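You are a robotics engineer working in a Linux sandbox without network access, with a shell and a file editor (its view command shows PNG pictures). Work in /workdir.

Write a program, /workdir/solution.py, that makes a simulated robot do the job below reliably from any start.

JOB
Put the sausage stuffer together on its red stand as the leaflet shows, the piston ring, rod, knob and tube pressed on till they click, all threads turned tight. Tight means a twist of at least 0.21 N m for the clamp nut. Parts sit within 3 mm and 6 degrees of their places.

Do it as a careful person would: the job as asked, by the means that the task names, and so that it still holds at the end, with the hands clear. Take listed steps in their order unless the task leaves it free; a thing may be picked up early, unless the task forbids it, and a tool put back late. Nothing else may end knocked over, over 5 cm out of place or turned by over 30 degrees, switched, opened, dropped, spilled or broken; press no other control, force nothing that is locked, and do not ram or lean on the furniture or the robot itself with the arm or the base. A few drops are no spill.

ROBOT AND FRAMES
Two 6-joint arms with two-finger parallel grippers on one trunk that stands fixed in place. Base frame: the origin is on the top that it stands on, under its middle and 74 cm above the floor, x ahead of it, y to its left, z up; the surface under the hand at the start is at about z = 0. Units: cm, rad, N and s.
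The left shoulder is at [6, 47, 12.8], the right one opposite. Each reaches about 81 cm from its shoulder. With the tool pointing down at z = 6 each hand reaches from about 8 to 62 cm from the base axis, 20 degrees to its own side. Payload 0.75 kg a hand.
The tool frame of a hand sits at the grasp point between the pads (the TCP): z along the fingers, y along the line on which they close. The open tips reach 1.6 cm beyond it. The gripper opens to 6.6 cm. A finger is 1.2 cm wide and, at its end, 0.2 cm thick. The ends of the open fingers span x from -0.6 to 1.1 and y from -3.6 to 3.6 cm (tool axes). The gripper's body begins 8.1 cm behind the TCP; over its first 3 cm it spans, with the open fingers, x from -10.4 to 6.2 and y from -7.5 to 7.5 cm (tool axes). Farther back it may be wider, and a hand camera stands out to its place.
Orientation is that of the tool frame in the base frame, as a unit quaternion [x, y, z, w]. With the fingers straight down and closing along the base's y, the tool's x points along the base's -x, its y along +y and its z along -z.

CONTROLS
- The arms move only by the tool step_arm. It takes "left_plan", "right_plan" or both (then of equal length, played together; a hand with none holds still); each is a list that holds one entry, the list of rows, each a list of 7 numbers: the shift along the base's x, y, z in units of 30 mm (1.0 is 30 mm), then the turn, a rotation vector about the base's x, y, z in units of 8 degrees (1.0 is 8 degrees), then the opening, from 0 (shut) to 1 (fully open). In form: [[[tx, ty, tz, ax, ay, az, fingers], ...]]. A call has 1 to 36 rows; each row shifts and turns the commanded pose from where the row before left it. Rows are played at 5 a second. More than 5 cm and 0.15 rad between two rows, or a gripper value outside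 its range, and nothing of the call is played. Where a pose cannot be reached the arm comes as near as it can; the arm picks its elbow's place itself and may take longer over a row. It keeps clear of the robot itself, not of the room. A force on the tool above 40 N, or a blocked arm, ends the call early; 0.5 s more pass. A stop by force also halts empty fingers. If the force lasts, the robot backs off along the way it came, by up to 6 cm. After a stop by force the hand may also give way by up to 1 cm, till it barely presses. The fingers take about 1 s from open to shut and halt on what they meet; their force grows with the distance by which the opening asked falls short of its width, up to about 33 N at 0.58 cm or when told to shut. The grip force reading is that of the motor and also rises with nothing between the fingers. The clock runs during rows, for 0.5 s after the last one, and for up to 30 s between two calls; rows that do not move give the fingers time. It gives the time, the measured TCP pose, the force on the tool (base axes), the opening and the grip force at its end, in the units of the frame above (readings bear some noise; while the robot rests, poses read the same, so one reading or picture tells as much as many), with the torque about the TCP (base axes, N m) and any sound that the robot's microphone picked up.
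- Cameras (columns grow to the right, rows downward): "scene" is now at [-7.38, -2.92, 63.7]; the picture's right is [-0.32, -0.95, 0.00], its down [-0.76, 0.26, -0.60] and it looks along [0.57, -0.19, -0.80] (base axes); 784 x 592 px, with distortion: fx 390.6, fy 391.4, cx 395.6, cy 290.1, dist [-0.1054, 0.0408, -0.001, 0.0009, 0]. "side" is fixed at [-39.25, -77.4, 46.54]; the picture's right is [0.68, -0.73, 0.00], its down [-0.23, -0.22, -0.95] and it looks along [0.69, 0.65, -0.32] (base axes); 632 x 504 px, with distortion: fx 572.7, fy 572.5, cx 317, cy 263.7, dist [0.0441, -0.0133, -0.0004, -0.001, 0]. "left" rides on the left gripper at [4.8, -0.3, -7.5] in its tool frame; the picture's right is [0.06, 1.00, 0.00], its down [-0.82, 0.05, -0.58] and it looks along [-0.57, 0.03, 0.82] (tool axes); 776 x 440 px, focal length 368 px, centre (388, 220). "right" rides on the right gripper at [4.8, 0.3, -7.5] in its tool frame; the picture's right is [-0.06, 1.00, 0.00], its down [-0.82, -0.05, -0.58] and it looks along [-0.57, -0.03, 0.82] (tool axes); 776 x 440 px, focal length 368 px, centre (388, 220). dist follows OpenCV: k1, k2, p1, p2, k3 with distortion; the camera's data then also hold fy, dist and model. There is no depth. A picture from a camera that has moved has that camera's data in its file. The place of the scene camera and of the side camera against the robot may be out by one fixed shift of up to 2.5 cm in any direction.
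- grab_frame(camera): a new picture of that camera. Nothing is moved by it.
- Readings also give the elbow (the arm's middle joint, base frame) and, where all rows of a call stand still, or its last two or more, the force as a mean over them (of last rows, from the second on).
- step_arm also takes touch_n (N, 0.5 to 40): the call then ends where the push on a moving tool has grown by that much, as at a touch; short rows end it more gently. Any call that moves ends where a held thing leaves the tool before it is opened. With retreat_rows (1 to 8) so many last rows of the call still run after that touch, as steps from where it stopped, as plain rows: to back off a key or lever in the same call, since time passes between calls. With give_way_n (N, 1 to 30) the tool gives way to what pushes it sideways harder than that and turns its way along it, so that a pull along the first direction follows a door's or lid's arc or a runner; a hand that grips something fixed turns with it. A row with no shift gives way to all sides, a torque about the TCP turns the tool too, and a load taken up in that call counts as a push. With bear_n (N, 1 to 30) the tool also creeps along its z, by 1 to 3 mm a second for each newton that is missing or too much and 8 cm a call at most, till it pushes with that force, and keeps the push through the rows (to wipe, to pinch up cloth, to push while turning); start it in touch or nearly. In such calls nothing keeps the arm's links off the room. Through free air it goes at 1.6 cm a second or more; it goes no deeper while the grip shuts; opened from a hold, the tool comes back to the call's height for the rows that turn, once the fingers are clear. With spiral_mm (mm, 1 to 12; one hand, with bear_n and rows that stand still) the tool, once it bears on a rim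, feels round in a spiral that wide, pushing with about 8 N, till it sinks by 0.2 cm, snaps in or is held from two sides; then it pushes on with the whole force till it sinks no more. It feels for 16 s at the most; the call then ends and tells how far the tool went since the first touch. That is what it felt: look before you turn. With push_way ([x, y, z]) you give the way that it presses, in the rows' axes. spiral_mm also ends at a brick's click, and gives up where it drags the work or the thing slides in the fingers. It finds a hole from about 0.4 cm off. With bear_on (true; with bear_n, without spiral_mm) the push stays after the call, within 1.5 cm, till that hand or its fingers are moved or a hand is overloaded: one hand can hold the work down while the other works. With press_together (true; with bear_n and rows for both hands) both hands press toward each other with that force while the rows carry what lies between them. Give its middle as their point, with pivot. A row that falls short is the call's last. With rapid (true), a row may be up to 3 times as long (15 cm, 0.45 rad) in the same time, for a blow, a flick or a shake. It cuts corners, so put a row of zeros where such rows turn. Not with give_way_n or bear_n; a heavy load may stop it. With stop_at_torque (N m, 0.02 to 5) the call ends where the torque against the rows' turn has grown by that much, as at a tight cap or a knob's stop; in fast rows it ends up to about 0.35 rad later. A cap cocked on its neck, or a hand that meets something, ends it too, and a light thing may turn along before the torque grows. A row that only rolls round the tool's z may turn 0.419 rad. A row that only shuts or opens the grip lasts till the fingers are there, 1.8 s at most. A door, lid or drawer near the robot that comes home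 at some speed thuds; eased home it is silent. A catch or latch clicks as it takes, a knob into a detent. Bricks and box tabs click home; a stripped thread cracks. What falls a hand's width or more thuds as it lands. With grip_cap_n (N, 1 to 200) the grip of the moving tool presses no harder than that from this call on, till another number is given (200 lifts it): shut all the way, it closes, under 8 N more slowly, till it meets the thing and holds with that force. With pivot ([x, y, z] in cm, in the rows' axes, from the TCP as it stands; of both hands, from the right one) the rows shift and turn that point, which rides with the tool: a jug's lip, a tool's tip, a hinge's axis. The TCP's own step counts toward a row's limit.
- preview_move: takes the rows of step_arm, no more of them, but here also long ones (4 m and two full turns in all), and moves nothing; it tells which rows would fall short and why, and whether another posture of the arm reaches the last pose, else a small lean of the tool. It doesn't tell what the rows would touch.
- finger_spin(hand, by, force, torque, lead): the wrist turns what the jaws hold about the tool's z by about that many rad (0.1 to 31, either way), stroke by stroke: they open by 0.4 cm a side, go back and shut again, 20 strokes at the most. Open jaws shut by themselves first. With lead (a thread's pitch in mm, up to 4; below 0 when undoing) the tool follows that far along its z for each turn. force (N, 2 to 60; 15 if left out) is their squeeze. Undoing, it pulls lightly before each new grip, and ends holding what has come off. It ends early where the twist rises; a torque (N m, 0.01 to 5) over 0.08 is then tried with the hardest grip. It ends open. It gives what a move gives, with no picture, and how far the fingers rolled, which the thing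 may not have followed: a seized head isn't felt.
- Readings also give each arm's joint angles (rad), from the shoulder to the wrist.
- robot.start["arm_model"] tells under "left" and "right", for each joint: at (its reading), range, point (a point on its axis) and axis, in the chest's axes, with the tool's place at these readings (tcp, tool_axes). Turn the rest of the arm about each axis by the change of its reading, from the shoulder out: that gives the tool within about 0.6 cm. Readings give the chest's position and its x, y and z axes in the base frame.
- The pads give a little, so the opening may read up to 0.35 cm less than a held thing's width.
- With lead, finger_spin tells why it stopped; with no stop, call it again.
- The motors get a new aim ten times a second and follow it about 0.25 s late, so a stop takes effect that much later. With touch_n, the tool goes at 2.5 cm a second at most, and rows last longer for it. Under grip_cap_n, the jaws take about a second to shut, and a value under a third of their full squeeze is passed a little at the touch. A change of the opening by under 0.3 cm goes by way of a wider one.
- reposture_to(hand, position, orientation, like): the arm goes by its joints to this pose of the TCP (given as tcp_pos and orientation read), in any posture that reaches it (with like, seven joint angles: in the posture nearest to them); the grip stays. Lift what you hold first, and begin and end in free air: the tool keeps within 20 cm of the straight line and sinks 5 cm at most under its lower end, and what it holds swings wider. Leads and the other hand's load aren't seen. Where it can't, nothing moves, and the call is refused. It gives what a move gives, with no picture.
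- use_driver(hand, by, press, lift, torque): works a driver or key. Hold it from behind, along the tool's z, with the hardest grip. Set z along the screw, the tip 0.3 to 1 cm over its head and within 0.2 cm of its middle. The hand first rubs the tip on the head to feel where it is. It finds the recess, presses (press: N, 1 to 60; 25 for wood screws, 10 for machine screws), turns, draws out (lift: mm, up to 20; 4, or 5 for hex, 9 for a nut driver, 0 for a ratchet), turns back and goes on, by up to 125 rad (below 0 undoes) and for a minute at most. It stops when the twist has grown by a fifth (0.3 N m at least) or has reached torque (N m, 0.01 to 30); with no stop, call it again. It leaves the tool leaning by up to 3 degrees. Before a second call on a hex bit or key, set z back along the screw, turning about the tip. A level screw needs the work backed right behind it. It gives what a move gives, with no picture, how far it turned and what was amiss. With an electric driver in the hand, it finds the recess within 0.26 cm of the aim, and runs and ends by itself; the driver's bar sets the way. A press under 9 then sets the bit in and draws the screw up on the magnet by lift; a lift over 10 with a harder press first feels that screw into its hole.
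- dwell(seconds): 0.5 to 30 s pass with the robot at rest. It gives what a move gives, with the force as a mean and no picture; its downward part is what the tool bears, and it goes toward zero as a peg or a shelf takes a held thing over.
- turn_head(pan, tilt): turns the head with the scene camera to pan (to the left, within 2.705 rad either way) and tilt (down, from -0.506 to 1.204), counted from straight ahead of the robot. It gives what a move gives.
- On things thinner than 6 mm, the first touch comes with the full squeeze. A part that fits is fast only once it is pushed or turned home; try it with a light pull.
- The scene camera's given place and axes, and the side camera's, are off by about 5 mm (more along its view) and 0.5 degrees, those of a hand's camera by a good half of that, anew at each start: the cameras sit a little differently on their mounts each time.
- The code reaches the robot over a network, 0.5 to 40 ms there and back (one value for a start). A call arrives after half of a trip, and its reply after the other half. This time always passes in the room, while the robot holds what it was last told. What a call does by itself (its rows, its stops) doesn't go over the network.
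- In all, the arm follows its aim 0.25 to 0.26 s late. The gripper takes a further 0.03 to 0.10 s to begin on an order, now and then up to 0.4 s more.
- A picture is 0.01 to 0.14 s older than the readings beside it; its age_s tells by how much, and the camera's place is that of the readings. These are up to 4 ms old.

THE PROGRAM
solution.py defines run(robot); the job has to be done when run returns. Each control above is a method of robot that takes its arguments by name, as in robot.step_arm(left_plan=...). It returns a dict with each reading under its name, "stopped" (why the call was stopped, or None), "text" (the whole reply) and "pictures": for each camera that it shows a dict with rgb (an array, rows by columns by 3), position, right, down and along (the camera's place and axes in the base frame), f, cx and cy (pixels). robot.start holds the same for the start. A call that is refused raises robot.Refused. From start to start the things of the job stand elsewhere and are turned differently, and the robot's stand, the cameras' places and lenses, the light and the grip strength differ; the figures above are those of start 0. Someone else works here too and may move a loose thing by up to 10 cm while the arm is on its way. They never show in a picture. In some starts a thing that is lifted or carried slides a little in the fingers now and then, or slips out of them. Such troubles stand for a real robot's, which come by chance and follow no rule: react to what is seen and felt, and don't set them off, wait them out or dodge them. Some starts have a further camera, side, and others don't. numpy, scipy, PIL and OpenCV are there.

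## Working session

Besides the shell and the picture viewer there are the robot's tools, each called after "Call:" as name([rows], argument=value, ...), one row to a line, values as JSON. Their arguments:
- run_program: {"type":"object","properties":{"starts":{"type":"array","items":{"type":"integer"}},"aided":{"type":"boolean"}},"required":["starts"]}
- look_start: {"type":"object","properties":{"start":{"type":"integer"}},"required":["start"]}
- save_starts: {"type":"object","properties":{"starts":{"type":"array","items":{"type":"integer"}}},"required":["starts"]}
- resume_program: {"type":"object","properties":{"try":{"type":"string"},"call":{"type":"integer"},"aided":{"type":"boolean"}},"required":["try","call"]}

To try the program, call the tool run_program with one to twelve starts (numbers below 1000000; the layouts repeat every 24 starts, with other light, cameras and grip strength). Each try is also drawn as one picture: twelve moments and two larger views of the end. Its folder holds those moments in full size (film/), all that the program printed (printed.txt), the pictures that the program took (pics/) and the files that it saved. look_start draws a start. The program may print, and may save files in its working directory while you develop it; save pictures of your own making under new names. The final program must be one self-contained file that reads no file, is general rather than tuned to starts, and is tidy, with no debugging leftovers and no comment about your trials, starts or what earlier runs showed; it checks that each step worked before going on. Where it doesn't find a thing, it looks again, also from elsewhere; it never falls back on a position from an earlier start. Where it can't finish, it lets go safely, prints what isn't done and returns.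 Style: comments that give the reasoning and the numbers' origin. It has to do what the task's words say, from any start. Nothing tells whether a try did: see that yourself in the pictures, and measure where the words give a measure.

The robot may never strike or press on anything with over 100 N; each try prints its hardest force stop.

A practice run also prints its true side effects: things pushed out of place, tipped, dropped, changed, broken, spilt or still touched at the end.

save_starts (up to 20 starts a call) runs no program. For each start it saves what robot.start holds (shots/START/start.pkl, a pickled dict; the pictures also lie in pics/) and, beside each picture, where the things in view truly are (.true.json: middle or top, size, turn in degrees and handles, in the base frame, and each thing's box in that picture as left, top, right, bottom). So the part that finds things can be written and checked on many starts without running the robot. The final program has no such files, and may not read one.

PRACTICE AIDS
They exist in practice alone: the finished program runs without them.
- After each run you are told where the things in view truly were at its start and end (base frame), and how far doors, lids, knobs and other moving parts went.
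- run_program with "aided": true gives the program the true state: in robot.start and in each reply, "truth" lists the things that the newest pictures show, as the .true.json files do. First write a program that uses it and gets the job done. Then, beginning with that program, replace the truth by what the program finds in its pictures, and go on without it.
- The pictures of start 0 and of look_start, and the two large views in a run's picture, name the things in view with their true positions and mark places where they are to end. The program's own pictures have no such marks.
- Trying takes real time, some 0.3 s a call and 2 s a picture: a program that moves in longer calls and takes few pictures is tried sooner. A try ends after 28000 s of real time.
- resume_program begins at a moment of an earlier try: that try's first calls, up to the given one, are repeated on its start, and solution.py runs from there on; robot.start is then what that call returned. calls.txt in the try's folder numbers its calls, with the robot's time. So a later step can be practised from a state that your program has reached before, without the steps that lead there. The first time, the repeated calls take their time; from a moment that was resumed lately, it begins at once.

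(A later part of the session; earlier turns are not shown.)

Call:
run_program(starts=[286,287,288,289,290,291,292,293,294,295,296,297])

```text
start 286: the program ran to its end; ended at 801 s after 563 calls; force stops 0; side effects: none; picture: runs/055_start286/film.png
truly, at the start (base frame, cm): base seal middle [23.5, -40.6, 2.0], turned 93.0 degrees; stuffer barrel middle [21.1, -8.2, 6.3], turned -101.0 degrees; piston middle [20.3, -18.8, 1.7], turned -36.0 degrees; yoke bar middle [19.4, -29.5, 0.6], turned 5.0 degrees; guide bush middle [36.6, -3.2, 1.0], turned -156.0 degrees; piston ring middle [32.8, -40.1, 2.1], turned 93.0 degrees; push rod middle [40.2, -39.6, 8.3], turned 93.0 degrees; clamp nut middle [32.9, 10.4, 0.8], turned 32.0 degrees; clamp nut middle [43.5, -4.0, 0.8], turned 125.0 degrees; palm knob middle [22.9, 2.7, 1.7], turned 50.0 degrees; stuffing tube middle [34.5, -26.0, 1.2], turned -70.0 degrees; walnut base middle [27.4, 46.7, 5.7], turned -90.0 degrees; parts rest middle [31.3, -40.1, 1.9], turned 3.0 degrees; candle cup middle [40.4, 39.2, 1.6], turned 90.0 degrees; leaflet middle [57.3, 46.7, 13.3], turned -90.0 degrees; candle middle [31.9, 72.0, 4.4], turned 90.0 degrees
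truly, at the end (base frame, cm): base seal middle [30.9, -15.8, 4.9], turned 130.0 degrees; stuffer barrel middle [30.9, -15.8, 11.3], turned -99.0 degrees; piston middle [30.9, -15.7, 6.8], turned -25.0 degrees; yoke bar middle [30.8, -15.8, 18.2], turned 90.0 degrees; guide bush middle [30.9, -15.8, 18.7], turned 161.0 degrees; piston ring middle [30.9, -15.7, 6.4], turned 174.0 degrees; push rod middle [30.9, -15.7, 14.4], turned 140.0 degrees; clamp nut middle [30.9, -10.4, 19.6], turned -67.0 degrees; clamp nut middle [30.9, -21.2, 19.6], turned 133.0 degrees; palm knob middle [30.9, -15.7, 22.4], turned 26.0 degrees; stuffing tube middle [20.6, -15.8, 3.0], turned -90.0 degrees; walnut base middle [27.4, 46.7, 5.7], turned -90.0 degrees; candle cup middle [40.4, 39.2, 1.6], turned 90.0 degrees; parts rest middle [31.3, -40.1, 1.9], turned 3.0 degrees; leaflet middle [57.3, 46.7, 13.3], turned -90.0 degrees; candle middle [31.9, 72.0, 4.4], turned 90.0 degrees
The stuffer is together.

start 287: the program ran to its end; ended at 830 s after 571 calls; force stops 0; side effects: none; picture: runs/055_start287/film.png
truly, at the start (base frame, cm): base seal middle [25.7, -39.9, 2.0], turned 85.0 degrees; stuffer barrel middle [17.0, -1.5, 6.3], turned 149.0 degrees; piston middle [27.5, -5.1, 1.7], turned -69.0 degrees; yoke bar middle [19.6, -19.5, 0.6], turned -8.0 degrees; guide bush middle [43.7, -18.5, 1.0], turned -109.0 degrees; piston ring middle [34.9, -40.7, 2.1], turned 85.0 degrees; push rod middle [42.4, -41.4, 8.3], turned 85.0 degrees; clamp nut middle [23.5, -29.1, 0.8], turned 94.0 degrees; clamp nut middle [34.8, 6.2, 0.8], turned 156.0 degrees; palm knob middle [42.1, 1.7, 1.7], turned -170.0 degrees; stuffing tube middle [43.0,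 -28.1, 1.2], turned -31.0 degrees; walnut base middle [32.4, 46.7, 5.7], turned -90.0 degrees; parts rest middle [33.4, -40.6, 1.9], turned -5.0 degrees; candle cup middle [45.4, 39.2, 1.6], turned 90.0 degrees; leaflet middle [62.3, 46.7, 13.3], turned -90.0 degrees; candle middle [36.9, 72.0, 4.4], turned 90.0 degrees
truly, at the end (base frame, cm): base seal middle [35.9, -15.8, 4.9], turned 128.0 degrees; stuffer barrel middle [36.0, -15.8, 11.3], turned 137.0 degrees; piston middle [35.9, -15.8, 6.8], turned -43.0 degrees; yoke bar middle [35.8, -15.7, 18.2], turned 90.0 degrees; guide bush middle [35.9, -15.7, 18.7], turned -86.0 degrees; piston ring middle [35.9, -15.8, 6.4], turned 108.0 degrees; push rod middle [35.9, -15.8, 14.4], turned 135.0 degrees; clamp nut middle [35.9, -10.4, 19.6], turned 15.0 degrees; clamp nut middle [35.9, -21.2, 19.6], turned 175.0 degrees; palm knob middle [35.9, -15.8, 22.4], turned -140.0 degrees; stuffing tube middle [25.6, -15.8, 3.0], turned -90.0 degrees; walnut base middle [32.4, 46.7, 5.7], turned -90.0 degrees; parts rest middle [33.4, -40.6, 1.9], turned -5.0 degrees; candle cup middle [45.4, 39.2, 1.6], turned 90.0 degrees; leaflet middle [62.3, 46.7, 13.3], turned -90.0 degrees; candle middle [36.9, 72.0, 4.4], turned 90.0 degrees
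mount ring: the ring has popped off
tighten nut 2: there is nothing between the fingers
The stuffer is together.

start 288: the program ran to its end; ended at 706 s after 480 calls; force stops 0; side effects: none; picture: runs/055_start288/film.png
truly, at the start (base frame, cm): base seal middle [31.4, -47.0, 2.0], turned 89.0 degrees; stuffer barrel middle [42.1, -4.0, 6.3], turned -154.0 degrees; piston middle [14.8, -3.5, 1.7], turned 92.0 degrees; yoke bar middle [20.2, -33.0, 0.6], turned -20.0 degrees; guide bush middle [20.3, -24.4, 1.0], turned 6.0 degrees; piston ring middle [40.7, -47.3, 2.1], turned 89.0 degrees; push rod middle [48.2, -47.5, 8.3], turned 89.0 degrees; clamp nut middle [30.0, -8.6, 0.8], turned -50.0 degrees; clamp nut middle [36.0, 5.9, 0.8], turned 88.0 degrees; palm knob middle [26.8, -16.4, 1.7], turned 33.0 degrees; stuffing tube middle [43.2, -35.6, 1.2], turned -60.0 degrees; walnut base middle [32.4, 41.7, 5.7], turned -90.0 degrees; candle middle [29.9, 67.0, 4.4], turned 90.0 degrees; candle middle [36.9, 67.0, 4.4], turned 90.0 degrees; candle cup middle [45.4, 34.2, 1.6], turned 90.0 degrees; candle middle [43.9, 67.0, 4.4], turned 90.0 degrees
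truly, at the end (base frame, cm): base seal middle [36.0, -20.8, 4.9], turned 142.0 degrees; stuffer barrel middle [35.9, -20.7, 11.3], turned -134.0 degrees; piston middle [35.9, -20.6, 6.8], turned 62.0 degrees; yoke bar middle [35.8, -20.7, 18.2], turned 90.0 degrees; guide bush middle [35.9, -20.7, 18.7], turned -12.0 degrees; piston ring middle [35.9, -20.6, 6.4], turned -173.0 degrees; push rod middle [35.9, -20.6, 14.4], turned 140.0 degrees; clamp nut middle [35.9, -26.2, 19.6], turned -91.0 degrees; clamp nut middle [35.9, -15.4, 19.6], turned -3.0 degrees; palm knob middle [35.9, -20.6, 22.4], turned -75.0 degrees; stuffing tube middle [25.6, -20.8, 3.0], turned -90.0 degrees; walnut base middle [32.4, 41.7, 5.7], turned -90.0 degrees; candle middle [29.9, 67.0, 4.4], turned 90.0 degrees; candle middle [36.9, 67.0, 4.4], turned 90.0 degrees; candle cup middle [45.4, 34.2, 1.6], turned 90.0 degrees; candle middle [43.9, 67.0, 4.4], turned 90.0 degrees
mount piston: the piston has been moved
tighten nut 2: there is nothing between the fingers
The stuffer is together.

start 289: the program ran to its end; ended at 661 s after 464 calls; force stops 0; side effects: none; picture: runs/055_start289/film.png
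truly, at the start (base frame, cm): base seal middle [25.3, -38.9, 2.0], turned 80.0 degrees; stuffer barrel middle [26.0, 7.0, 6.3], turned 93.0 degrees; piston middle [37.9, -1.6, 1.7], turned 129.0 degrees; yoke bar middle [16.8, -29.7, 0.6], turned -175.0 degrees; guide bush middle [21.3, -3.0, 1.0], turned 137.0 degrees; piston ring middle [34.4, -40.5, 2.1], turned 80.0 degrees; push rod middle [41.8, -41.7, 8.3], turned 80.0 degrees; clamp nut middle [42.5, -13.4, 0.8], turned -70.0 degrees; clamp nut middle [19.1, -21.3, 0.8], turned 147.0 degrees; palm knob middle [9.1, -10.3, 1.7], turned 99.0 degrees; stuffing tube middle [40.4, -28.2, 1.2], turned -58.0 degrees; walnut base middle [27.4, 46.7, 5.7], turned -90.0 degrees; parts rest middle [32.9, -40.2, 1.9], turned -10.0 degrees; candle cup middle [40.4, 39.2, 1.6], turned 90.0 degrees; leaflet middle [57.3, 46.7, 13.3], turned -90.0 degrees; candle middle [31.9, 72.0, 4.4], turned 90.0 degrees
truly, at the end (base frame, cm): base seal middle [30.9, -15.8, 4.9], turned 105.0 degrees; stuffer barrel middle [30.9, -15.8, 11.3], turned 83.0 degrees; piston middle [30.8, -15.8, 6.8], turned 128.0 degrees; yoke bar middle [30.9, -15.7, 18.2], turned -90.0 degrees; guide bush middle [30.9, -15.7, 18.7], turned 116.0 degrees; piston ring middle [30.8, -15.8, 6.4], turned -2.0 degrees; push rod middle [30.8, -15.8, 14.4], turned 120.0 degrees; clamp nut middle [30.9, -21.2, 19.6], turned -21.0 degrees; clamp nut middle [30.9, -10.4, 19.6], turned 12.0 degrees; palm knob middle [30.8, -15.8, 22.4], turned 59.0 degrees; stuffing tube middle [20.6, -15.8, 3.0], turned -90.0 degrees; walnut base middle [27.4, 46.7, 5.7], turned -90.0 degrees; parts rest middle [32.9, -40.3, 1.9], turned -10.0 degrees; candle cup middle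 [40.4, 39.2, 1.6], turned 90.0 degrees; leaflet middle [57.3, 46.7, 13.3], turned -90.0 degrees; candle middle [31.9, 72.0, 4.4], turned 90.0 degrees
The stuffer is together.

start 290: the program ran to its end; ended at 682 s after 487 calls; force stops 0; side effects: none; picture: runs/055_start290/film.png
truly, at the start (base frame, cm): base seal middle [29.7, -47.0, 2.0], turned 101.0 degrees; stuffer barrel middle [33.5, -6.0, 6.3], turned -142.0 degrees; piston middle [14.6, -13.9, 1.7], turned -32.0 degrees; yoke bar middle [13.0, -31.0, 0.6], turned 174.0 degrees; guide bush middle [20.8, 6.0, 1.0], turned -68.0 degrees; piston ring middle [38.8, -45.3, 2.1], turned 101.0 degrees; push rod middle [46.2, -43.9, 8.3], turned 101.0 degrees; clamp nut middle [30.7, 5.8, 0.8], turned 114.0 degrees; clamp nut middle [45.5, -9.8, 0.8], turned 123.0 degrees; palm knob middle [46.8, -22.5, 1.7], turned 12.0 degrees; stuffing tube middle [44.7, -31.9, 1.2], turned -65.0 degrees; walnut base middle [32.4, 41.7, 5.7], turned -90.0 degrees; candle middle [29.9, 67.0, 4.4], turned 90.0 degrees; parts rest middle [37.4, -45.5, 1.9], turned 11.0 degrees; candle middle [36.9, 67.0, 4.4], turned 90.0 degrees; candle cup middle [45.4, 34.2, 1.6], turned 90.0 degrees
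truly, at the end (base frame, cm): base seal middle [35.9, -20.8, 4.9], turned 155.0 degrees; stuffer barrel middle [35.9, -20.8, 11.3], turned -152.0 degrees; piston middle [35.9, -20.7, 6.8], turned -51.0 degrees; yoke bar middle [35.9, -20.8, 18.2], turned -90.0 degrees; guide bush middle [35.9, -20.8, 18.7], turned -99.0 degrees; piston ring middle [35.9, -20.7, 6.4], turned -174.0 degrees; push rod middle [35.9, -20.7, 14.4], turned 136.0 degrees; clamp nut middle [35.9, -26.2, 19.6], turned 116.0 degrees; clamp nut middle [35.9, -15.4, 19.6], turned 39.0 degrees; palm knob middle [35.9, -20.7, 22.4], turned 27.0 degrees; stuffing tube middle [25.6, -20.8, 3.0], turned -90.0 degrees; walnut base middle [32.4, 41.7, 5.7], turned -90.0 degrees; candle middle [29.9, 67.0, 4.4], turned 90.0 degrees; parts rest middle [37.4, -45.6, 1.9], turned 11.0 degrees; candle middle [36.9, 67.0, 4.4], turned 90.0 degrees; candle cup middle [45.4, 34.2, 1.6], turned 90.0 degrees
The stuffer is together.

start 291: the program ran to its end; ended at 713 s after 494 calls; force stops 0; side effects: none; picture: runs/055_start291/film.png
truly, at the start (base frame, cm): base seal middle [21.7, -44.4, 2.0], turned 69.0 degrees; stuffer barrel middle [16.4, -0.4, 6.3], turned 85.0 degrees; piston middle [25.4, 5.0, 1.7], turned 17.0 degrees; yoke bar middle [22.5, -13.0, 0.6], turned 24.0 degrees; guide bush middle [46.5, -21.6, 1.0], turned 8.0 degrees; piston ring middle [30.4, -47.7, 2.1], turned 69.0 degrees; push rod middle [37.4, -50.3, 8.3], turned 69.0 degrees; clamp nut middle [35.1, -5.3, 0.8], turned 51.0 degrees; clamp nut middle [37.8, 1.7, 0.8], turned 122.0 degrees; palm knob middle [19.5, -25.8, 1.7], turned 14.0 degrees; stuffing tube middle [39.6, -33.4,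 1.2], turned -98.0 degrees; walnut base middle [32.4, 41.7, 5.7], turned -90.0 degrees; leaflet middle [62.3, 41.7, 13.3], turned -90.0 degrees; parts rest middle [29.0, -47.1, 1.9], turned -21.0 degrees; candle cup middle [45.4, 34.2, 1.6], turned 90.0 degrees; candle middle [36.9, 67.0, 4.4], turned 90.0 degrees
truly, at the end (base frame, cm): base seal middle [35.9, -20.8, 4.9], turned 105.0 degrees; stuffer barrel middle [35.9, -20.7, 11.3], turned 76.0 degrees; piston middle [35.9, -20.7, 6.8], turned -6.0 degrees; yoke bar middle [35.8, -20.8, 18.2], turned 90.0 degrees; guide bush middle [35.8, -20.8, 18.7], turned 20.0 degrees; piston ring middle [35.9, -20.7, 6.4], turned 106.0 degrees; push rod middle [35.9, -20.7, 14.4], turned 122.0 degrees; clamp nut middle [35.9, -15.4, 19.6], turned -37.0 degrees; clamp nut middle [35.9, -26.2, 19.6], turned 139.0 degrees; palm knob middle [35.9, -20.7, 22.4], turned -2.0 degrees; stuffing tube middle [25.6, -20.8, 3.0], turned -90.0 degrees; walnut base middle [32.4, 41.7, 5.7], turned -90.0 degrees; leaflet middle [62.3, 41.7, 13.3], turned -90.0 degrees; parts rest middle [29.0, -47.1, 1.9], turned -21.0 degrees; candle cup middle [45.4, 34.2, 1.6], turned 90.0 degrees; candle middle [36.9, 67.0, 4.4], turned 90.0 degrees
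mount tube: the tube needs another grip
The stuffer is together.

start 292: the program ran to its end; ended at 682 s after 479 calls; force stops 0; side effects: none; picture: runs/055_start292/film.png
truly, at the start (base frame, cm): base seal middle [25.7, -48.0, 2.0], turned 95.0 degrees; stuffer barrel middle [47.1, -3.8, 6.3], turned -58.0 degrees; piston middle [23.5, -15.3, 1.7], turned 135.0 degrees; yoke bar middle [34.2, -3.8, 0.6], turned -179.0 degrees; guide bush middle [31.0, 5.5, 1.0], turned 179.0 degrees; piston ring middle [34.9, -47.2, 2.1], turned 95.0 degrees; push rod middle [42.4, -46.6, 8.3], turned 95.0 degrees; clamp nut middle [22.1, -5.5, 0.8], turned -170.0 degrees; clamp nut middle [45.2, 5.3, 0.8], turned -2.0 degrees; palm knob middle [24.1, -29.2, 1.7], turned -109.0 degrees; stuffing tube middle [36.7, -36.4, 1.2], turned -84.0 degrees; walnut base middle [32.4, 41.7, 5.7], turned -90.0 degrees; parts rest middle [33.4, -47.3, 1.9], turned 5.0 degrees; leaflet middle [62.3, 41.7, 13.3], turned -90.0 degrees; candle cup middle [45.4, 34.2, 1.6], turned 90.0 degrees; candle middle [36.9, 67.0, 4.4], turned 90.0 degrees
truly, at the end (base frame, cm): base seal middle [36.0, -20.8, 4.8], turned 150.0 degrees; stuffer barrel middle [35.9, -20.8, 11.3], turned -40.0 degrees; piston middle [35.9, -20.7, 6.8], turned 128.0 degrees; yoke bar middle [35.8, -20.8, 18.2], turned -90.0 degrees; guide bush middle [35.9, -20.7, 18.7], turned 163.0 degrees; piston ring middle [35.9, -20.7, 6.4], turned 179.0 degrees; push rod middle [35.9, -20.7, 14.4], turned 145.0 degrees; clamp nut middle [35.9, -26.2, 19.6], turned -146.0 degrees; clamp nut middle [35.9, -15.4, 19.6], turned -64.0 degrees; palm knob middle [35.9, -20.7, 22.4], turned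 -128.0 degrees; stuffing tube middle [25.6, -20.8, 3.0], turned -90.0 degrees; walnut base middle [32.4, 41.7, 5.7], turned -90.0 degrees; parts rest middle [33.4, -47.3, 1.9], turned 5.0 degrees; leaflet middle [62.3, 41.7, 13.3], turned -90.0 degrees; candle cup middle [45.4, 34.2, 1.6], turned 90.0 degrees; candle middle [36.9, 67.0, 4.4], turned 90.0 degrees
The stuffer is together.

start 293: the program ran to its end; ended at 709 s after 503 calls; force stops 0; side effects: none; picture: runs/055_start293/film.png
truly, at the start (base frame, cm): base seal middle [20.5, -39.8, 2.0], turned 73.0 degrees; stuffer barrel middle [38.4, 4.0, 6.3], turned 70.0 degrees; piston middle [15.3, -7.2, 1.7], turned -50.0 degrees; yoke bar middle [15.4, -18.9, 0.6], turned 176.0 degrees; guide bush middle [27.6, -4.8, 1.0], turned -76.0 degrees; piston ring middle [29.4, -42.6, 2.1], turned 73.0 degrees; push rod middle [36.5, -44.8, 8.3], turned 73.0 degrees; clamp nut middle [37.4, -5.8, 0.8], turned 47.0 degrees; clamp nut middle [16.5, 0.5, 0.8], turned -117.0 degrees; palm knob middle [20.9, -26.7, 1.7], turned 124.0 degrees; stuffing tube middle [31.6, -28.4, 1.2], turned -88.0 degrees; walnut base middle [27.4, 46.7, 5.7], turned -90.0 degrees; candle cup middle [40.4, 39.2, 1.6], turned 90.0 degrees; parts rest middle [27.9, -42.1, 1.9], turned -17.0 degrees; leaflet middle [57.3, 46.7, 13.3], turned -90.0 degrees; candle middle [31.9, 72.0, 4.4], turned 90.0 degrees
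truly, at the end (base frame, cm): base seal middle [30.9, -15.7, 4.9], turned 110.0 degrees; stuffer barrel middle [30.9, -15.7, 11.3], turned 71.0 degrees; piston middle [30.8, -15.7, 6.8], turned -65.0 degrees; yoke bar middle [30.9, -15.8, 18.2], turned -90.0 degrees; guide bush middle [30.8, -15.7, 18.7], turned -139.0 degrees; piston ring middle [30.8, -15.7, 6.4], turned 115.0 degrees; push rod middle [30.8, -15.7, 14.4], turned 125.0 degrees; clamp nut middle [30.9, -21.2, 19.6], turned 40.0 degrees; clamp nut middle [30.9, -10.4, 19.6], turned 151.0 degrees; palm knob middle [30.8, -15.6, 22.4], turned -174.0 degrees; stuffing tube middle [20.6, -15.8, 3.0], turned -90.0 degrees; walnut base middle [27.4, 46.7, 5.7], turned -90.0 degrees; candle cup middle [40.4, 39.2, 1.6], turned 90.0 degrees; parts rest middle [27.9, -42.2, 1.9], turned -18.0 degrees; leaflet middle [57.3, 46.7, 13.3], turned -90.0 degrees; candle middle [31.9, 72.0, 4.4], turned 90.0 degrees
The stuffer is together.

start 294: the program ran to its end; ended at 933 s after 624 calls; force stops 0; side effects: none; picture: runs/055_start294/film.png
truly, at the start (base frame, cm): base seal middle [19.2, -40.0, 2.0], turned 87.0 degrees; stuffer barrel middle [46.5, -17.0, 6.3], turned -166.0 degrees; piston middle [11.2, -14.8, 1.7], turned -149.0 degrees; yoke bar middle [26.3, -9.2, 0.6], turned -115.0 degrees; guide bush middle [46.5, 5.4, 1.0], turned 82.0 degrees; piston ring middle [28.5, -40.5, 2.1], turned 87.0 degrees; push rod middle [36.0, -41.0, 8.3], turned 87.0 degrees; clamp nut middle [30.6, -27.5, 0.8], turned -74.0 degrees; clamp nut middle [28.3, 1.8, 0.8], turned 52.0 degrees; palm knob middle [39.0, -3.0, 1.7], turned 8.0 degrees; stuffing tube middle [44.0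, -25.9, 1.2], turned -74.0 degrees; walnut base middle [32.4, 46.7, 5.7], turned -90.0 degrees; candle cup middle [45.4, 39.2, 1.6], turned 90.0 degrees; leaflet middle [62.3, 46.7, 13.3], turned -90.0 degrees; parts rest middle [27.0, -40.4, 1.9], turned -3.0 degrees; candle middle [36.9, 72.0, 4.4], turned 90.0 degrees
truly, at the end (base frame, cm): base seal middle [36.0, -15.8, 4.9], turned 104.0 degrees; stuffer barrel middle [35.9, -15.8, 11.4], turned -130.0 degrees; piston middle [35.9, -15.8, 6.8], turned -169.0 degrees; yoke bar middle [35.9, -15.8, 18.2], turned -90.0 degrees; guide bush middle [35.8, -15.8, 18.7], turned 4.0 degrees; piston ring middle [35.9, -15.8, 6.4], turned 66.0 degrees; push rod middle [35.9, -15.7, 14.4], turned 118.0 degrees; clamp nut middle [35.9, -21.2, 19.6], turned 121.0 degrees; clamp nut middle [35.9, -10.4, 19.6], turned -27.0 degrees; palm knob middle [35.9, -15.7, 22.4], turned -52.0 degrees; stuffing tube middle [25.6, -15.8, 3.0], turned -90.0 degrees; walnut base middle [32.4, 46.7, 5.7], turned -90.0 degrees; candle cup middle [45.4, 39.2, 1.6], turned 90.0 degrees; leaflet middle [62.3, 46.7, 13.3], turned -90.0 degrees; parts rest middle [27.0, -40.4, 1.9], turned -3.0 degrees; candle middle [36.9, 72.0, 4.4], turned 90.0 degrees
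mount ring: there is nothing between the fingers
mount ring: there is nothing between the fingers
The stuffer is together.

start 295: the program ran to its end; ended at 643 s after 450 calls; force stops 0; side effects: none; picture: runs/055_start295/film.png
truly, at the start (base frame, cm): base seal middle [23.6, -38.9, 2.0], turned 92.0 degrees; stuffer barrel middle [41.4, 6.4, 6.3], turned -36.0 degrees; piston middle [31.2, 4.5, 1.7], turned -89.0 degrees; yoke bar middle [9.7, -21.1, 0.6], turned -31.0 degrees; guide bush middle [39.5, -3.9, 1.0], turned -174.0 degrees; piston ring middle [32.8, -38.6, 2.1], turned 92.0 degrees; push rod middle [40.3, -38.4, 8.3], turned 92.0 degrees; clamp nut middle [26.8, -3.6, 0.8], turned 71.0 degrees; clamp nut middle [21.2, -23.9, 0.8], turned 142.0 degrees; palm knob middle [40.8, -18.5, 1.7], turned -135.0 degrees; stuffing tube middle [37.9, -27.9, 1.2], turned -63.0 degrees; leaflet middle [57.3, 46.7, 13.3], turned -90.0 degrees; candle cup middle [40.4, 39.2, 1.6], turned 90.0 degrees; parts rest middle [31.3, -38.6, 1.9], turned 2.0 degrees; walnut base middle [27.4, 46.7, 5.7], turned -90.0 degrees; candle middle [38.9, 72.0, 4.4], turned 90.0 degrees
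truly, at the end (base frame, cm): base seal middle [31.0, -15.7, 4.9], turned 117.0 degrees; stuffer barrel middle [30.8, -15.8, 11.3], turned -35.0 degrees; piston middle [30.8, -15.7, 6.8], turned -80.0 degrees; yoke bar middle [30.9, -15.8, 18.2], turned -90.0 degrees; guide bush middle [30.9, -15.7, 18.7], turned -179.0 degrees; piston ring middle [30.8, -15.7, 6.4], turned 104.0 degrees; push rod middle [30.9, -15.7, 14.4], turned 130.0 degrees; clamp nut middle [30.9, -21.2, 19.6], turned 86.0 degrees; clamp nut middle [30.9, -10.4, 19.6], turned 148.0 degrees; palm knob middle [30.9, -15.7, 22.4], turned -113.0 degrees; stuffing tube middle [20.6, -15.8, 3.0], turned -90.0 degrees; leaflet middle [57.3, 46.7, 13.3], turned -90.0 degrees; candle cup middle [40.4, 39.2, 1.6], turned 90.0 degrees; parts rest middle [31.3, -38.6, 1.9], turned 2.0 degrees; walnut base middle [27.4, 46.7, 5.7], turned -90.0 degrees; candle middle [38.9, 72.0, 4.4], turned 90.0 degrees
The stuffer is together.

start 296: the program ran to its end; ended at 630 s after 431 calls; force stops 0; side effects: none; picture: runs/055_start296/film.png
truly, at the start (base frame, cm): base seal middle [23.5, -39.6, 2.0], turned 82.0 degrees; stuffer barrel middle [37.7, 5.4, 6.3], turned 154.0 degrees; piston middle [21.0, -24.4, 1.7], turned -8.0 degrees; yoke bar middle [15.8, -7.2, 0.6], turned -138.0 degrees; guide bush middle [29.4, 8.1, 1.0], turned 178.0 degrees; piston ring middle [32.7, -40.9, 2.1], turned 82.0 degrees; push rod middle [40.2, -41.8, 8.3], turned 82.0 degrees; clamp nut middle [27.4, -1.8, 0.8], turned 51.0 degrees; clamp nut middle [23.6, 9.2, 0.8], turned 150.0 degrees; palm knob middle [40.7, -19.8, 1.7], turned 77.0 degrees; stuffing tube middle [33.4, -28.9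, 1.2], turned -67.0 degrees; walnut base middle [27.4, 46.7, 5.7], turned -90.0 degrees; parts rest middle [31.3, -40.7, 1.9], turned -8.0 degrees; candle cup middle [40.4, 39.2, 1.6], turned 90.0 degrees; leaflet middle [57.3, 46.7, 13.3], turned -90.0 degrees; candle middle [31.9, 72.0, 4.4], turned 90.0 degrees
truly, at the end (base frame, cm): base seal middle [30.8, -15.8, 4.9], turned 105.0 degrees; stuffer barrel middle [30.9, -15.8, 11.3], turned -153.0 degrees; piston middle [30.8, -15.7, 6.8], turned -11.0 degrees; yoke bar middle [30.9, -15.8, 18.2], turned -90.0 degrees; guide bush middle [30.8, -15.7, 18.7], turned 160.0 degrees; piston ring middle [30.8, -15.7, 6.4], turned 108.0 degrees; push rod middle [30.8, -15.7, 14.4], turned 122.0 degrees; clamp nut middle [30.9, -10.4, 19.6], turned -39.0 degrees; clamp nut middle [30.9, -21.2, 19.6], turned 138.0 degrees; palm knob middle [30.8, -15.7, 22.4], turned 116.0 degrees; stuffing tube middle [20.6, -15.8, 3.0], turned -90.0 degrees; walnut base middle [27.4, 46.7, 5.7], turned -90.0 degrees; parts rest middle [31.1, -40.7, 1.9], turned -8.0 degrees; candle cup middle [40.4, 39.2, 1.6], turned 90.0 degrees; leaflet middle [57.3, 46.7, 13.3], turned -90.0 degrees; candle middle [31.9, 72.0, 4.4], turned 90.0 degrees
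The stuffer is together.

start 297: the program ran to its end; ended at 789 s after 542 calls; force stops 0; side effects: none; picture: runs/055_start297/film.png
truly, at the start (base frame, cm): base seal middle [10.2, -33.6, 2.0], turned 88.0 degrees; stuffer barrel middle [30.0, 2.8, 6.3], turned -96.0 degrees; piston middle [20.4, -1.5, 1.7], turned 177.0 degrees; yoke bar middle [12.5, -21.6, 0.6], turned 168.0 degrees; guide bush middle [39.1, -5.0, 1.0], turned 68.0 degrees; piston ring middle [19.5, -33.9, 2.1], turned 88.0 degrees; push rod middle [26.9, -34.2, 8.3], turned 88.0 degrees; clamp nut middle [12.4, -8.3, 0.8], turned 118.0 degrees; clamp nut middle [12.7, -14.2, 0.8], turned -51.0 degrees; palm knob middle [23.9, -11.4, 1.7], turned 71.0 degrees; stuffing tube middle [36.8, -27.6, 1.2], turned -53.0 degrees; walnut base middle [27.4, 46.7, 5.7], turned -90.0 degrees; candle cup middle [40.4, 39.2, 1.6], turned 90.0 degrees; leaflet middle [57.3, 46.7, 13.3], turned -90.0 degrees; parts rest middle [18.0, -33.8, 1.9], turned -2.0 degrees; candle middle [31.9, 72.0, 4.4], turned 90.0 degrees
truly, at the end (base frame, cm): base seal middle [30.9, -15.7, 4.9], turned 65.0 degrees; stuffer barrel middle [31.0, -15.8, 11.4], turned -94.0 degrees; piston middle [30.9, -15.8, 6.8], turned 171.0 degrees; yoke bar middle [30.8, -15.8, 18.2], turned -90.0 degrees; guide bush middle [30.9, -15.8, 18.7], turned 72.0 degrees; piston ring middle [30.9, -15.8, 6.4], turned 53.0 degrees; push rod middle [30.9, -15.8, 14.4], turned 117.0 degrees; clamp nut middle [30.9, -21.2, 19.6], turned 129.0 degrees; clamp nut middle [30.9, -10.4, 19.6], turned -163.0 degrees; palm knob middle [30.9, -15.8, 22.4], turned 5.0 degrees; stuffing tube middle [20.6, -15.8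, 3.0], turned -90.0 degrees; walnut base middle [27.4, 46.7, 5.7], turned -90.0 degrees; candle cup middle [40.4, 39.2, 1.6], turned 90.0 degrees; leaflet middle [57.3, 46.7, 13.3], turned -90.0 degrees; parts rest middle [18.0, -33.8, 1.9], turned -2.0 degrees; candle middle [31.9, 72.0, 4.4], turned 90.0 degrees
mount ring: the ring doesn't go in
The stuffer is together.
```

```bash
cd /workdir && ls runs/055_start287 runs/055_start287/pics | head -20; cat dev/picsat.py; grep -l "tighten.*nothing between" runs/*/trace.txt runs/*/printed.txt 2>/dev/null; cat dev/twists.py
```

```text
runs/055_start287:
calls.txt
film
film.png
pics
printed.txt
solution.py

runs/055_start287/pics:
000_left.json
000_left.png
000_right.json
000_right.png
000_scene.json
000_scene.png
000_side.json
000_side.png
001_scene.json
001_scene.png
003_right.json
# picsat.py RUN t0 t1 [cols] : montage of the hand pictures taken between two times
import sys,glob,json,cv2,numpy as np
run,t0,t1=sys.argv[1],float(sys.argv[2]),float(sys.argv[3]); cols=int(sys.argv[4]) if len(sys.argv)>4 else 3
calls=[l.split() for l in open(f'/workdir/runs/{run}/calls.txt')]
grabs=[(int(c[0]),float(c[1])) for c in calls if c[3]=='grab_frame']
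files=[f for f in sorted(glob.glob(f'/workdir/runs/{run}/pics/*.png'),key=lambda f:int(f.split('/')[-1].split('_')[0])) if not f.split('/')[-1].startswith('000')]
print(len(grabs),len(files))
ims=[]
for (n,t),f in zip(grabs,files):
    if t0<=t<=t1:
        im=cv2.resize(cv2.rotate(cv2.imread(f),cv2.ROTATE_180),(1500//cols,int(1500//cols*440/776)),interpolation=cv2.INTER_AREA)
        cv2.putText(im,f'#{n} {t}s {f.split("/")[-1][:4]}',(4,16),0,0.5,(0,255,255),1); ims.append(im)
while len(ims)%cols: ims.append(0*ims[0])
cv2.imwrite('/workdir/v/a.png',np.vstack([np.hstack(ims[i:i+cols]) for i in range(0,len(ims),cols)]))
runs/024_start107/trace.txt
runs/047_start240/trace.txt
runs/024_start107/printed.txt
runs/039_start206/printed.txt
runs/047_start240/printed.txt
runs/048_start255/printed.txt
runs/055_start287/printed.txt
runs/055_start288/printed.txt
import re,sys,glob
for d in sorted(glob.glob(f'runs/{sys.argv[1]}_start*')):
    out=[];cur=None
    for l in open(d+'/trace.txt'):
        if l.startswith('> tighten'): cur=[l.split("'")[1],0]; out.append(cur)
        elif l.startswith('= step') : cur=None
        elif cur and (m:=re.search(r'Mz(-?[\d.]+) .* g([\d.]+)',l)) and float(m[2])>20: cur[1]=max(cur[1],float(m[1]))
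    print(d, out)
```

View /workdir/runs/055_start288/film.png

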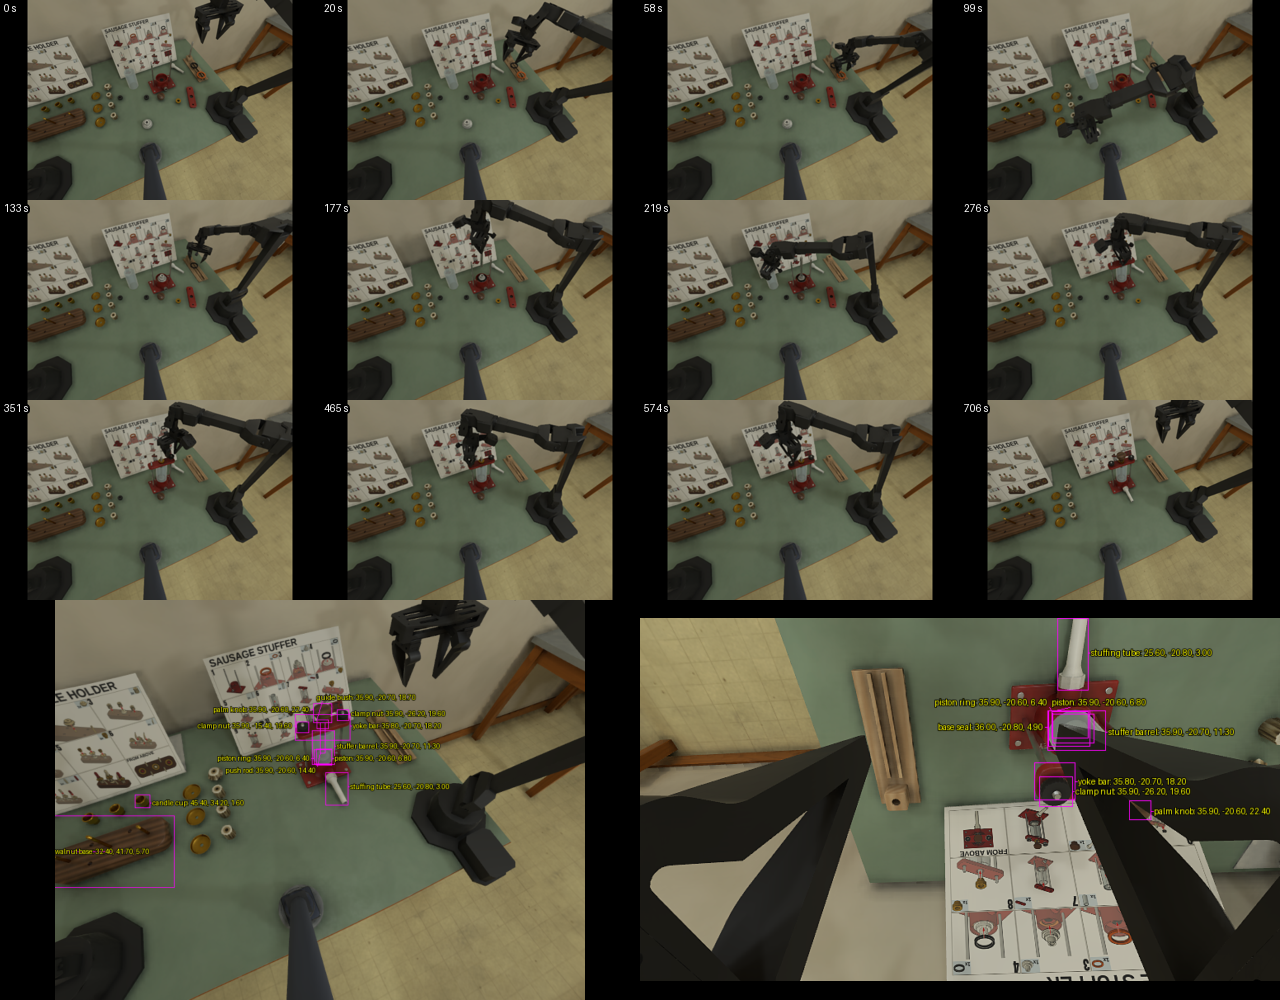

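```bash
cd /workdir && grep -B12 -A32 "tighten.*nothing between" runs/047_start240/trace.txt | cut -c1-260 | grep -v "fit \|settled"; python dev/twists.py 047
```

```text
  #395 t582.5 step r1  p[35.84, -15.44, 21.49] F[10.6, 11.0, 15.0] Mz-0.01 q6 -1.19 w2.88 g22.7 
  #396 t589.9 step r34 {'stop_at_torque': 0.3} p[35.86, -15.63, 21.39] F[1.4, 2.6, 4.5] Mz0.07 q6 2.8 w2.86 g22.0 
  #397 t590.8 step r2  p[35.83, -15.6, 21.38] F[1.9, 1.3, 0.2] Mz-0.03 q6 2.805 w4.56 g0.0 
  #398 t591.5 step r1  p[35.91, -15.51, 21.52] F[-10.7, -11.3, -7.4] Mz-0.02 q6 2.805 w4.56 g0.0 
  #399 t592.5 step r2  p[35.84, -15.48, 21.61] F[-1.4, -0.7, -1.6] Mz0.0 q6 2.805 w4.56 g0.0 
  #400 t595.2 step r11  p[35.94, -15.42, 21.62] F[5.9, 5.8, 4.8] Mz0.02 q6 -1.178 w4.56 g0.0 
  #401 t595.9 step r1  p[35.97, -15.37, 21.6] F[-10.4, -11.1, -7.6] Mz-0.01 q6 -1.187 w4.56 g0.1 
  #402 t596.8 step r2  p[35.82, -15.36, 21.58] F[5.1, 5.6, 7.0] Mz0.04 q6 -1.187 w2.89 g21.2 
  #403 t597.6 step r1  p[35.81, -15.37, 21.57] F[8.5, 10.1, 11.9] Mz0.04 q6 -1.187 w2.89 g21.8 
  #404 t605.2 step r34 {'stop_at_torque': 0.3} p[34.34, -14.72, 21.64] F[-5.2, -4.3, -3.3] Mz-0.01 q6 1.475 w0.0 g10.9 stopped in row 24 (right hand): the held thing left the tool; the commanded pose is now the measured one
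tighten nut 2: there is nothing between the fingers
> tighten ['nut 2'] cpu52
> sight_nut ['nut 2'] cpu52
  #405 t607.5 step r2  p[34.34, -14.72, 21.65] F[-4.0, -3.8, -3.1] Mz-0.01 q6 1.475 w4.62 g0.0 
  #406 t609.2 step r4  p[36.19, -15.21, 24.18] F[-9.8, -9.5, -5.1] Mz0.0 q6 1.473 w4.62 g0.1 
< sight_nut (array([ 35.62, -14.89,  18.98]), np.float64(0.20465454660341464))
  #408 t610.3 step r2  p[36.14, -15.32, 24.23] F[-0.2, -0.4, -0.4] Mz-0.01 q6 1.471 w4.62 g0.1 
  #409 t611.2 step r2  p[35.82, -15.6, 21.41] F[12.5, 12.7, 5.4] Mz-0.01 q6 1.468 w4.62 g0.1 
  #410 t612.1 step r2  p[35.81, -15.64, 21.28] F[1.1, -0.2, -2.9] Mz0.01 q6 1.466 w4.62 g0.0 
  #411 t614.1 step r7  p[35.8, -15.64, 21.06] F[6.4, 5.6, 1.7] Mz-0.04 q6 -1.194 w4.62 g0.1 
  #412 t614.8 step r1  p[35.76, -15.59, 21.07] F[2.0, 1.9, -1.8] Mz-0.02 q6 -1.199 w4.62 g0.0 
  #413 t616.1 step r4  p[35.95, -15.47, 21.51] F[12.6, 13.1, 6.6] Mz0.0 q6 -1.201 w4.62 g0.1 
  #414 t617.0 step r2  p[35.89, -15.46, 21.52] F[-2.6, -2.9, -0.1] Mz-0.01 q6 -1.201 w2.78 g21.9 
  #415 t617.8 step r1  p[35.89, -15.47, 21.51] F[9.5, 7.7, 13.0] Mz0.1 q6 -1.201 w2.78 g22.1 
  #416 t618.9 step r34 {'stop_at_torque': 0.3} p[35.94, -15.59, 21.49] F[-0.6, -1.1, 1.0] Mz-0.09 q6 -1.052 w2.82 g21.7 stopped in row 3 (right hand): the torque grew by the amount asked; the commanded pose is now the measured one
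  #417 t619.7 step r1  p[35.94, -15.59, 21.49] F[-0.1, -2.8, 1.1] Mz0.29 q6 -1.049 w2.81 g21.6 
  #418 t620.4 step r1  p[35.94, -15.6, 21.49] F[5.2, 2.8, 6.4] Mz0.36 q6 -1.023 w2.82 g21.5 
  #419 t621.1 step r1  p[35.95, -15.63, 21.49] F[-0.5, -1.9, 2.2] Mz0.42 q6 -0.988 w2.83 g22.3 
> sight_nut ['nut 2'] cpu53
  #420 t622.0 step r2  p[35.93, -15.56, 21.48] F[6.8, 5.5, 4.0] Mz-0.01 q6 -0.991 w4.63 g0.1 
  #421 t623.6 step r4  p[35.9, -15.4, 24.07] F[-11.6, -11.8, -8.5] Mz-0.02 q6 -0.995 w4.63 g0.0 
< sight_nut (array([ 35.73, -15.1 ,  18.87]), np.float64(0.08772064310595695))
= step 14 ('tighten', 'nut 2') done at call 422 cpu53
> tighten ['nut 1'] cpu53
> sight_nut ['nut 1'] cpu53
  #423 t624.7 step r2  p[35.89, -15.37, 24.09] F[-3.3, -3.1, -3.2] Mz-0.05 q6 -1.0 w4.63 g0.0 
  #424 t627.1 step r8  p[35.81, -26.08, 24.17] F[11.2, 7.4, 5.8] Mz0.04 q6 -0.998 w4.63 g0.1 
runs/047_start237 [['nut 2', 0.44], ['nut 1', 0.42], ['nut 2', 0.46]]
runs/047_start239 [['nut 2', 0.4], ['nut 1', 0.38], ['nut 2', 0.46]]
runs/047_start240 [['nut 2', 0.07], ['nut 2', 0.42], ['nut 1', 0.4], ['nut 2', 0.48]]
runs/047_start241 [['nut 2', 0.43], ['nut 1', 0.41], ['nut 2', 0.54]]
runs/047_start242 [['nut 2', 0.36], ['nut 1', 0.4], ['nut 2', 0.37]]
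runs/047_start243 [['nut 2', 0.42], ['nut 1', 0.33], ['nut 2', 0.38]]
runs/047_start244 [['nut 2', 0.43], ['nut 1', 0.41], ['nut 2', 0.57]]
runs/047_start245 [['nut 2', 0.44], ['nut 1', 0.4], ['nut 2', 0.55]]
runs/047_start246 [['nut 2', 0.45], ['nut 1', 0.42], ['nut 2', 0.44]]
runs/047_start247 [['nut 2', 0.45], ['nut 1', 0.41], ['nut 2', 0.57]]
runs/047_start248 []
runs/047_start249 [['nut 2', 0.33], ['nut 1', 0.4], ['nut 2', 0.51]]
```

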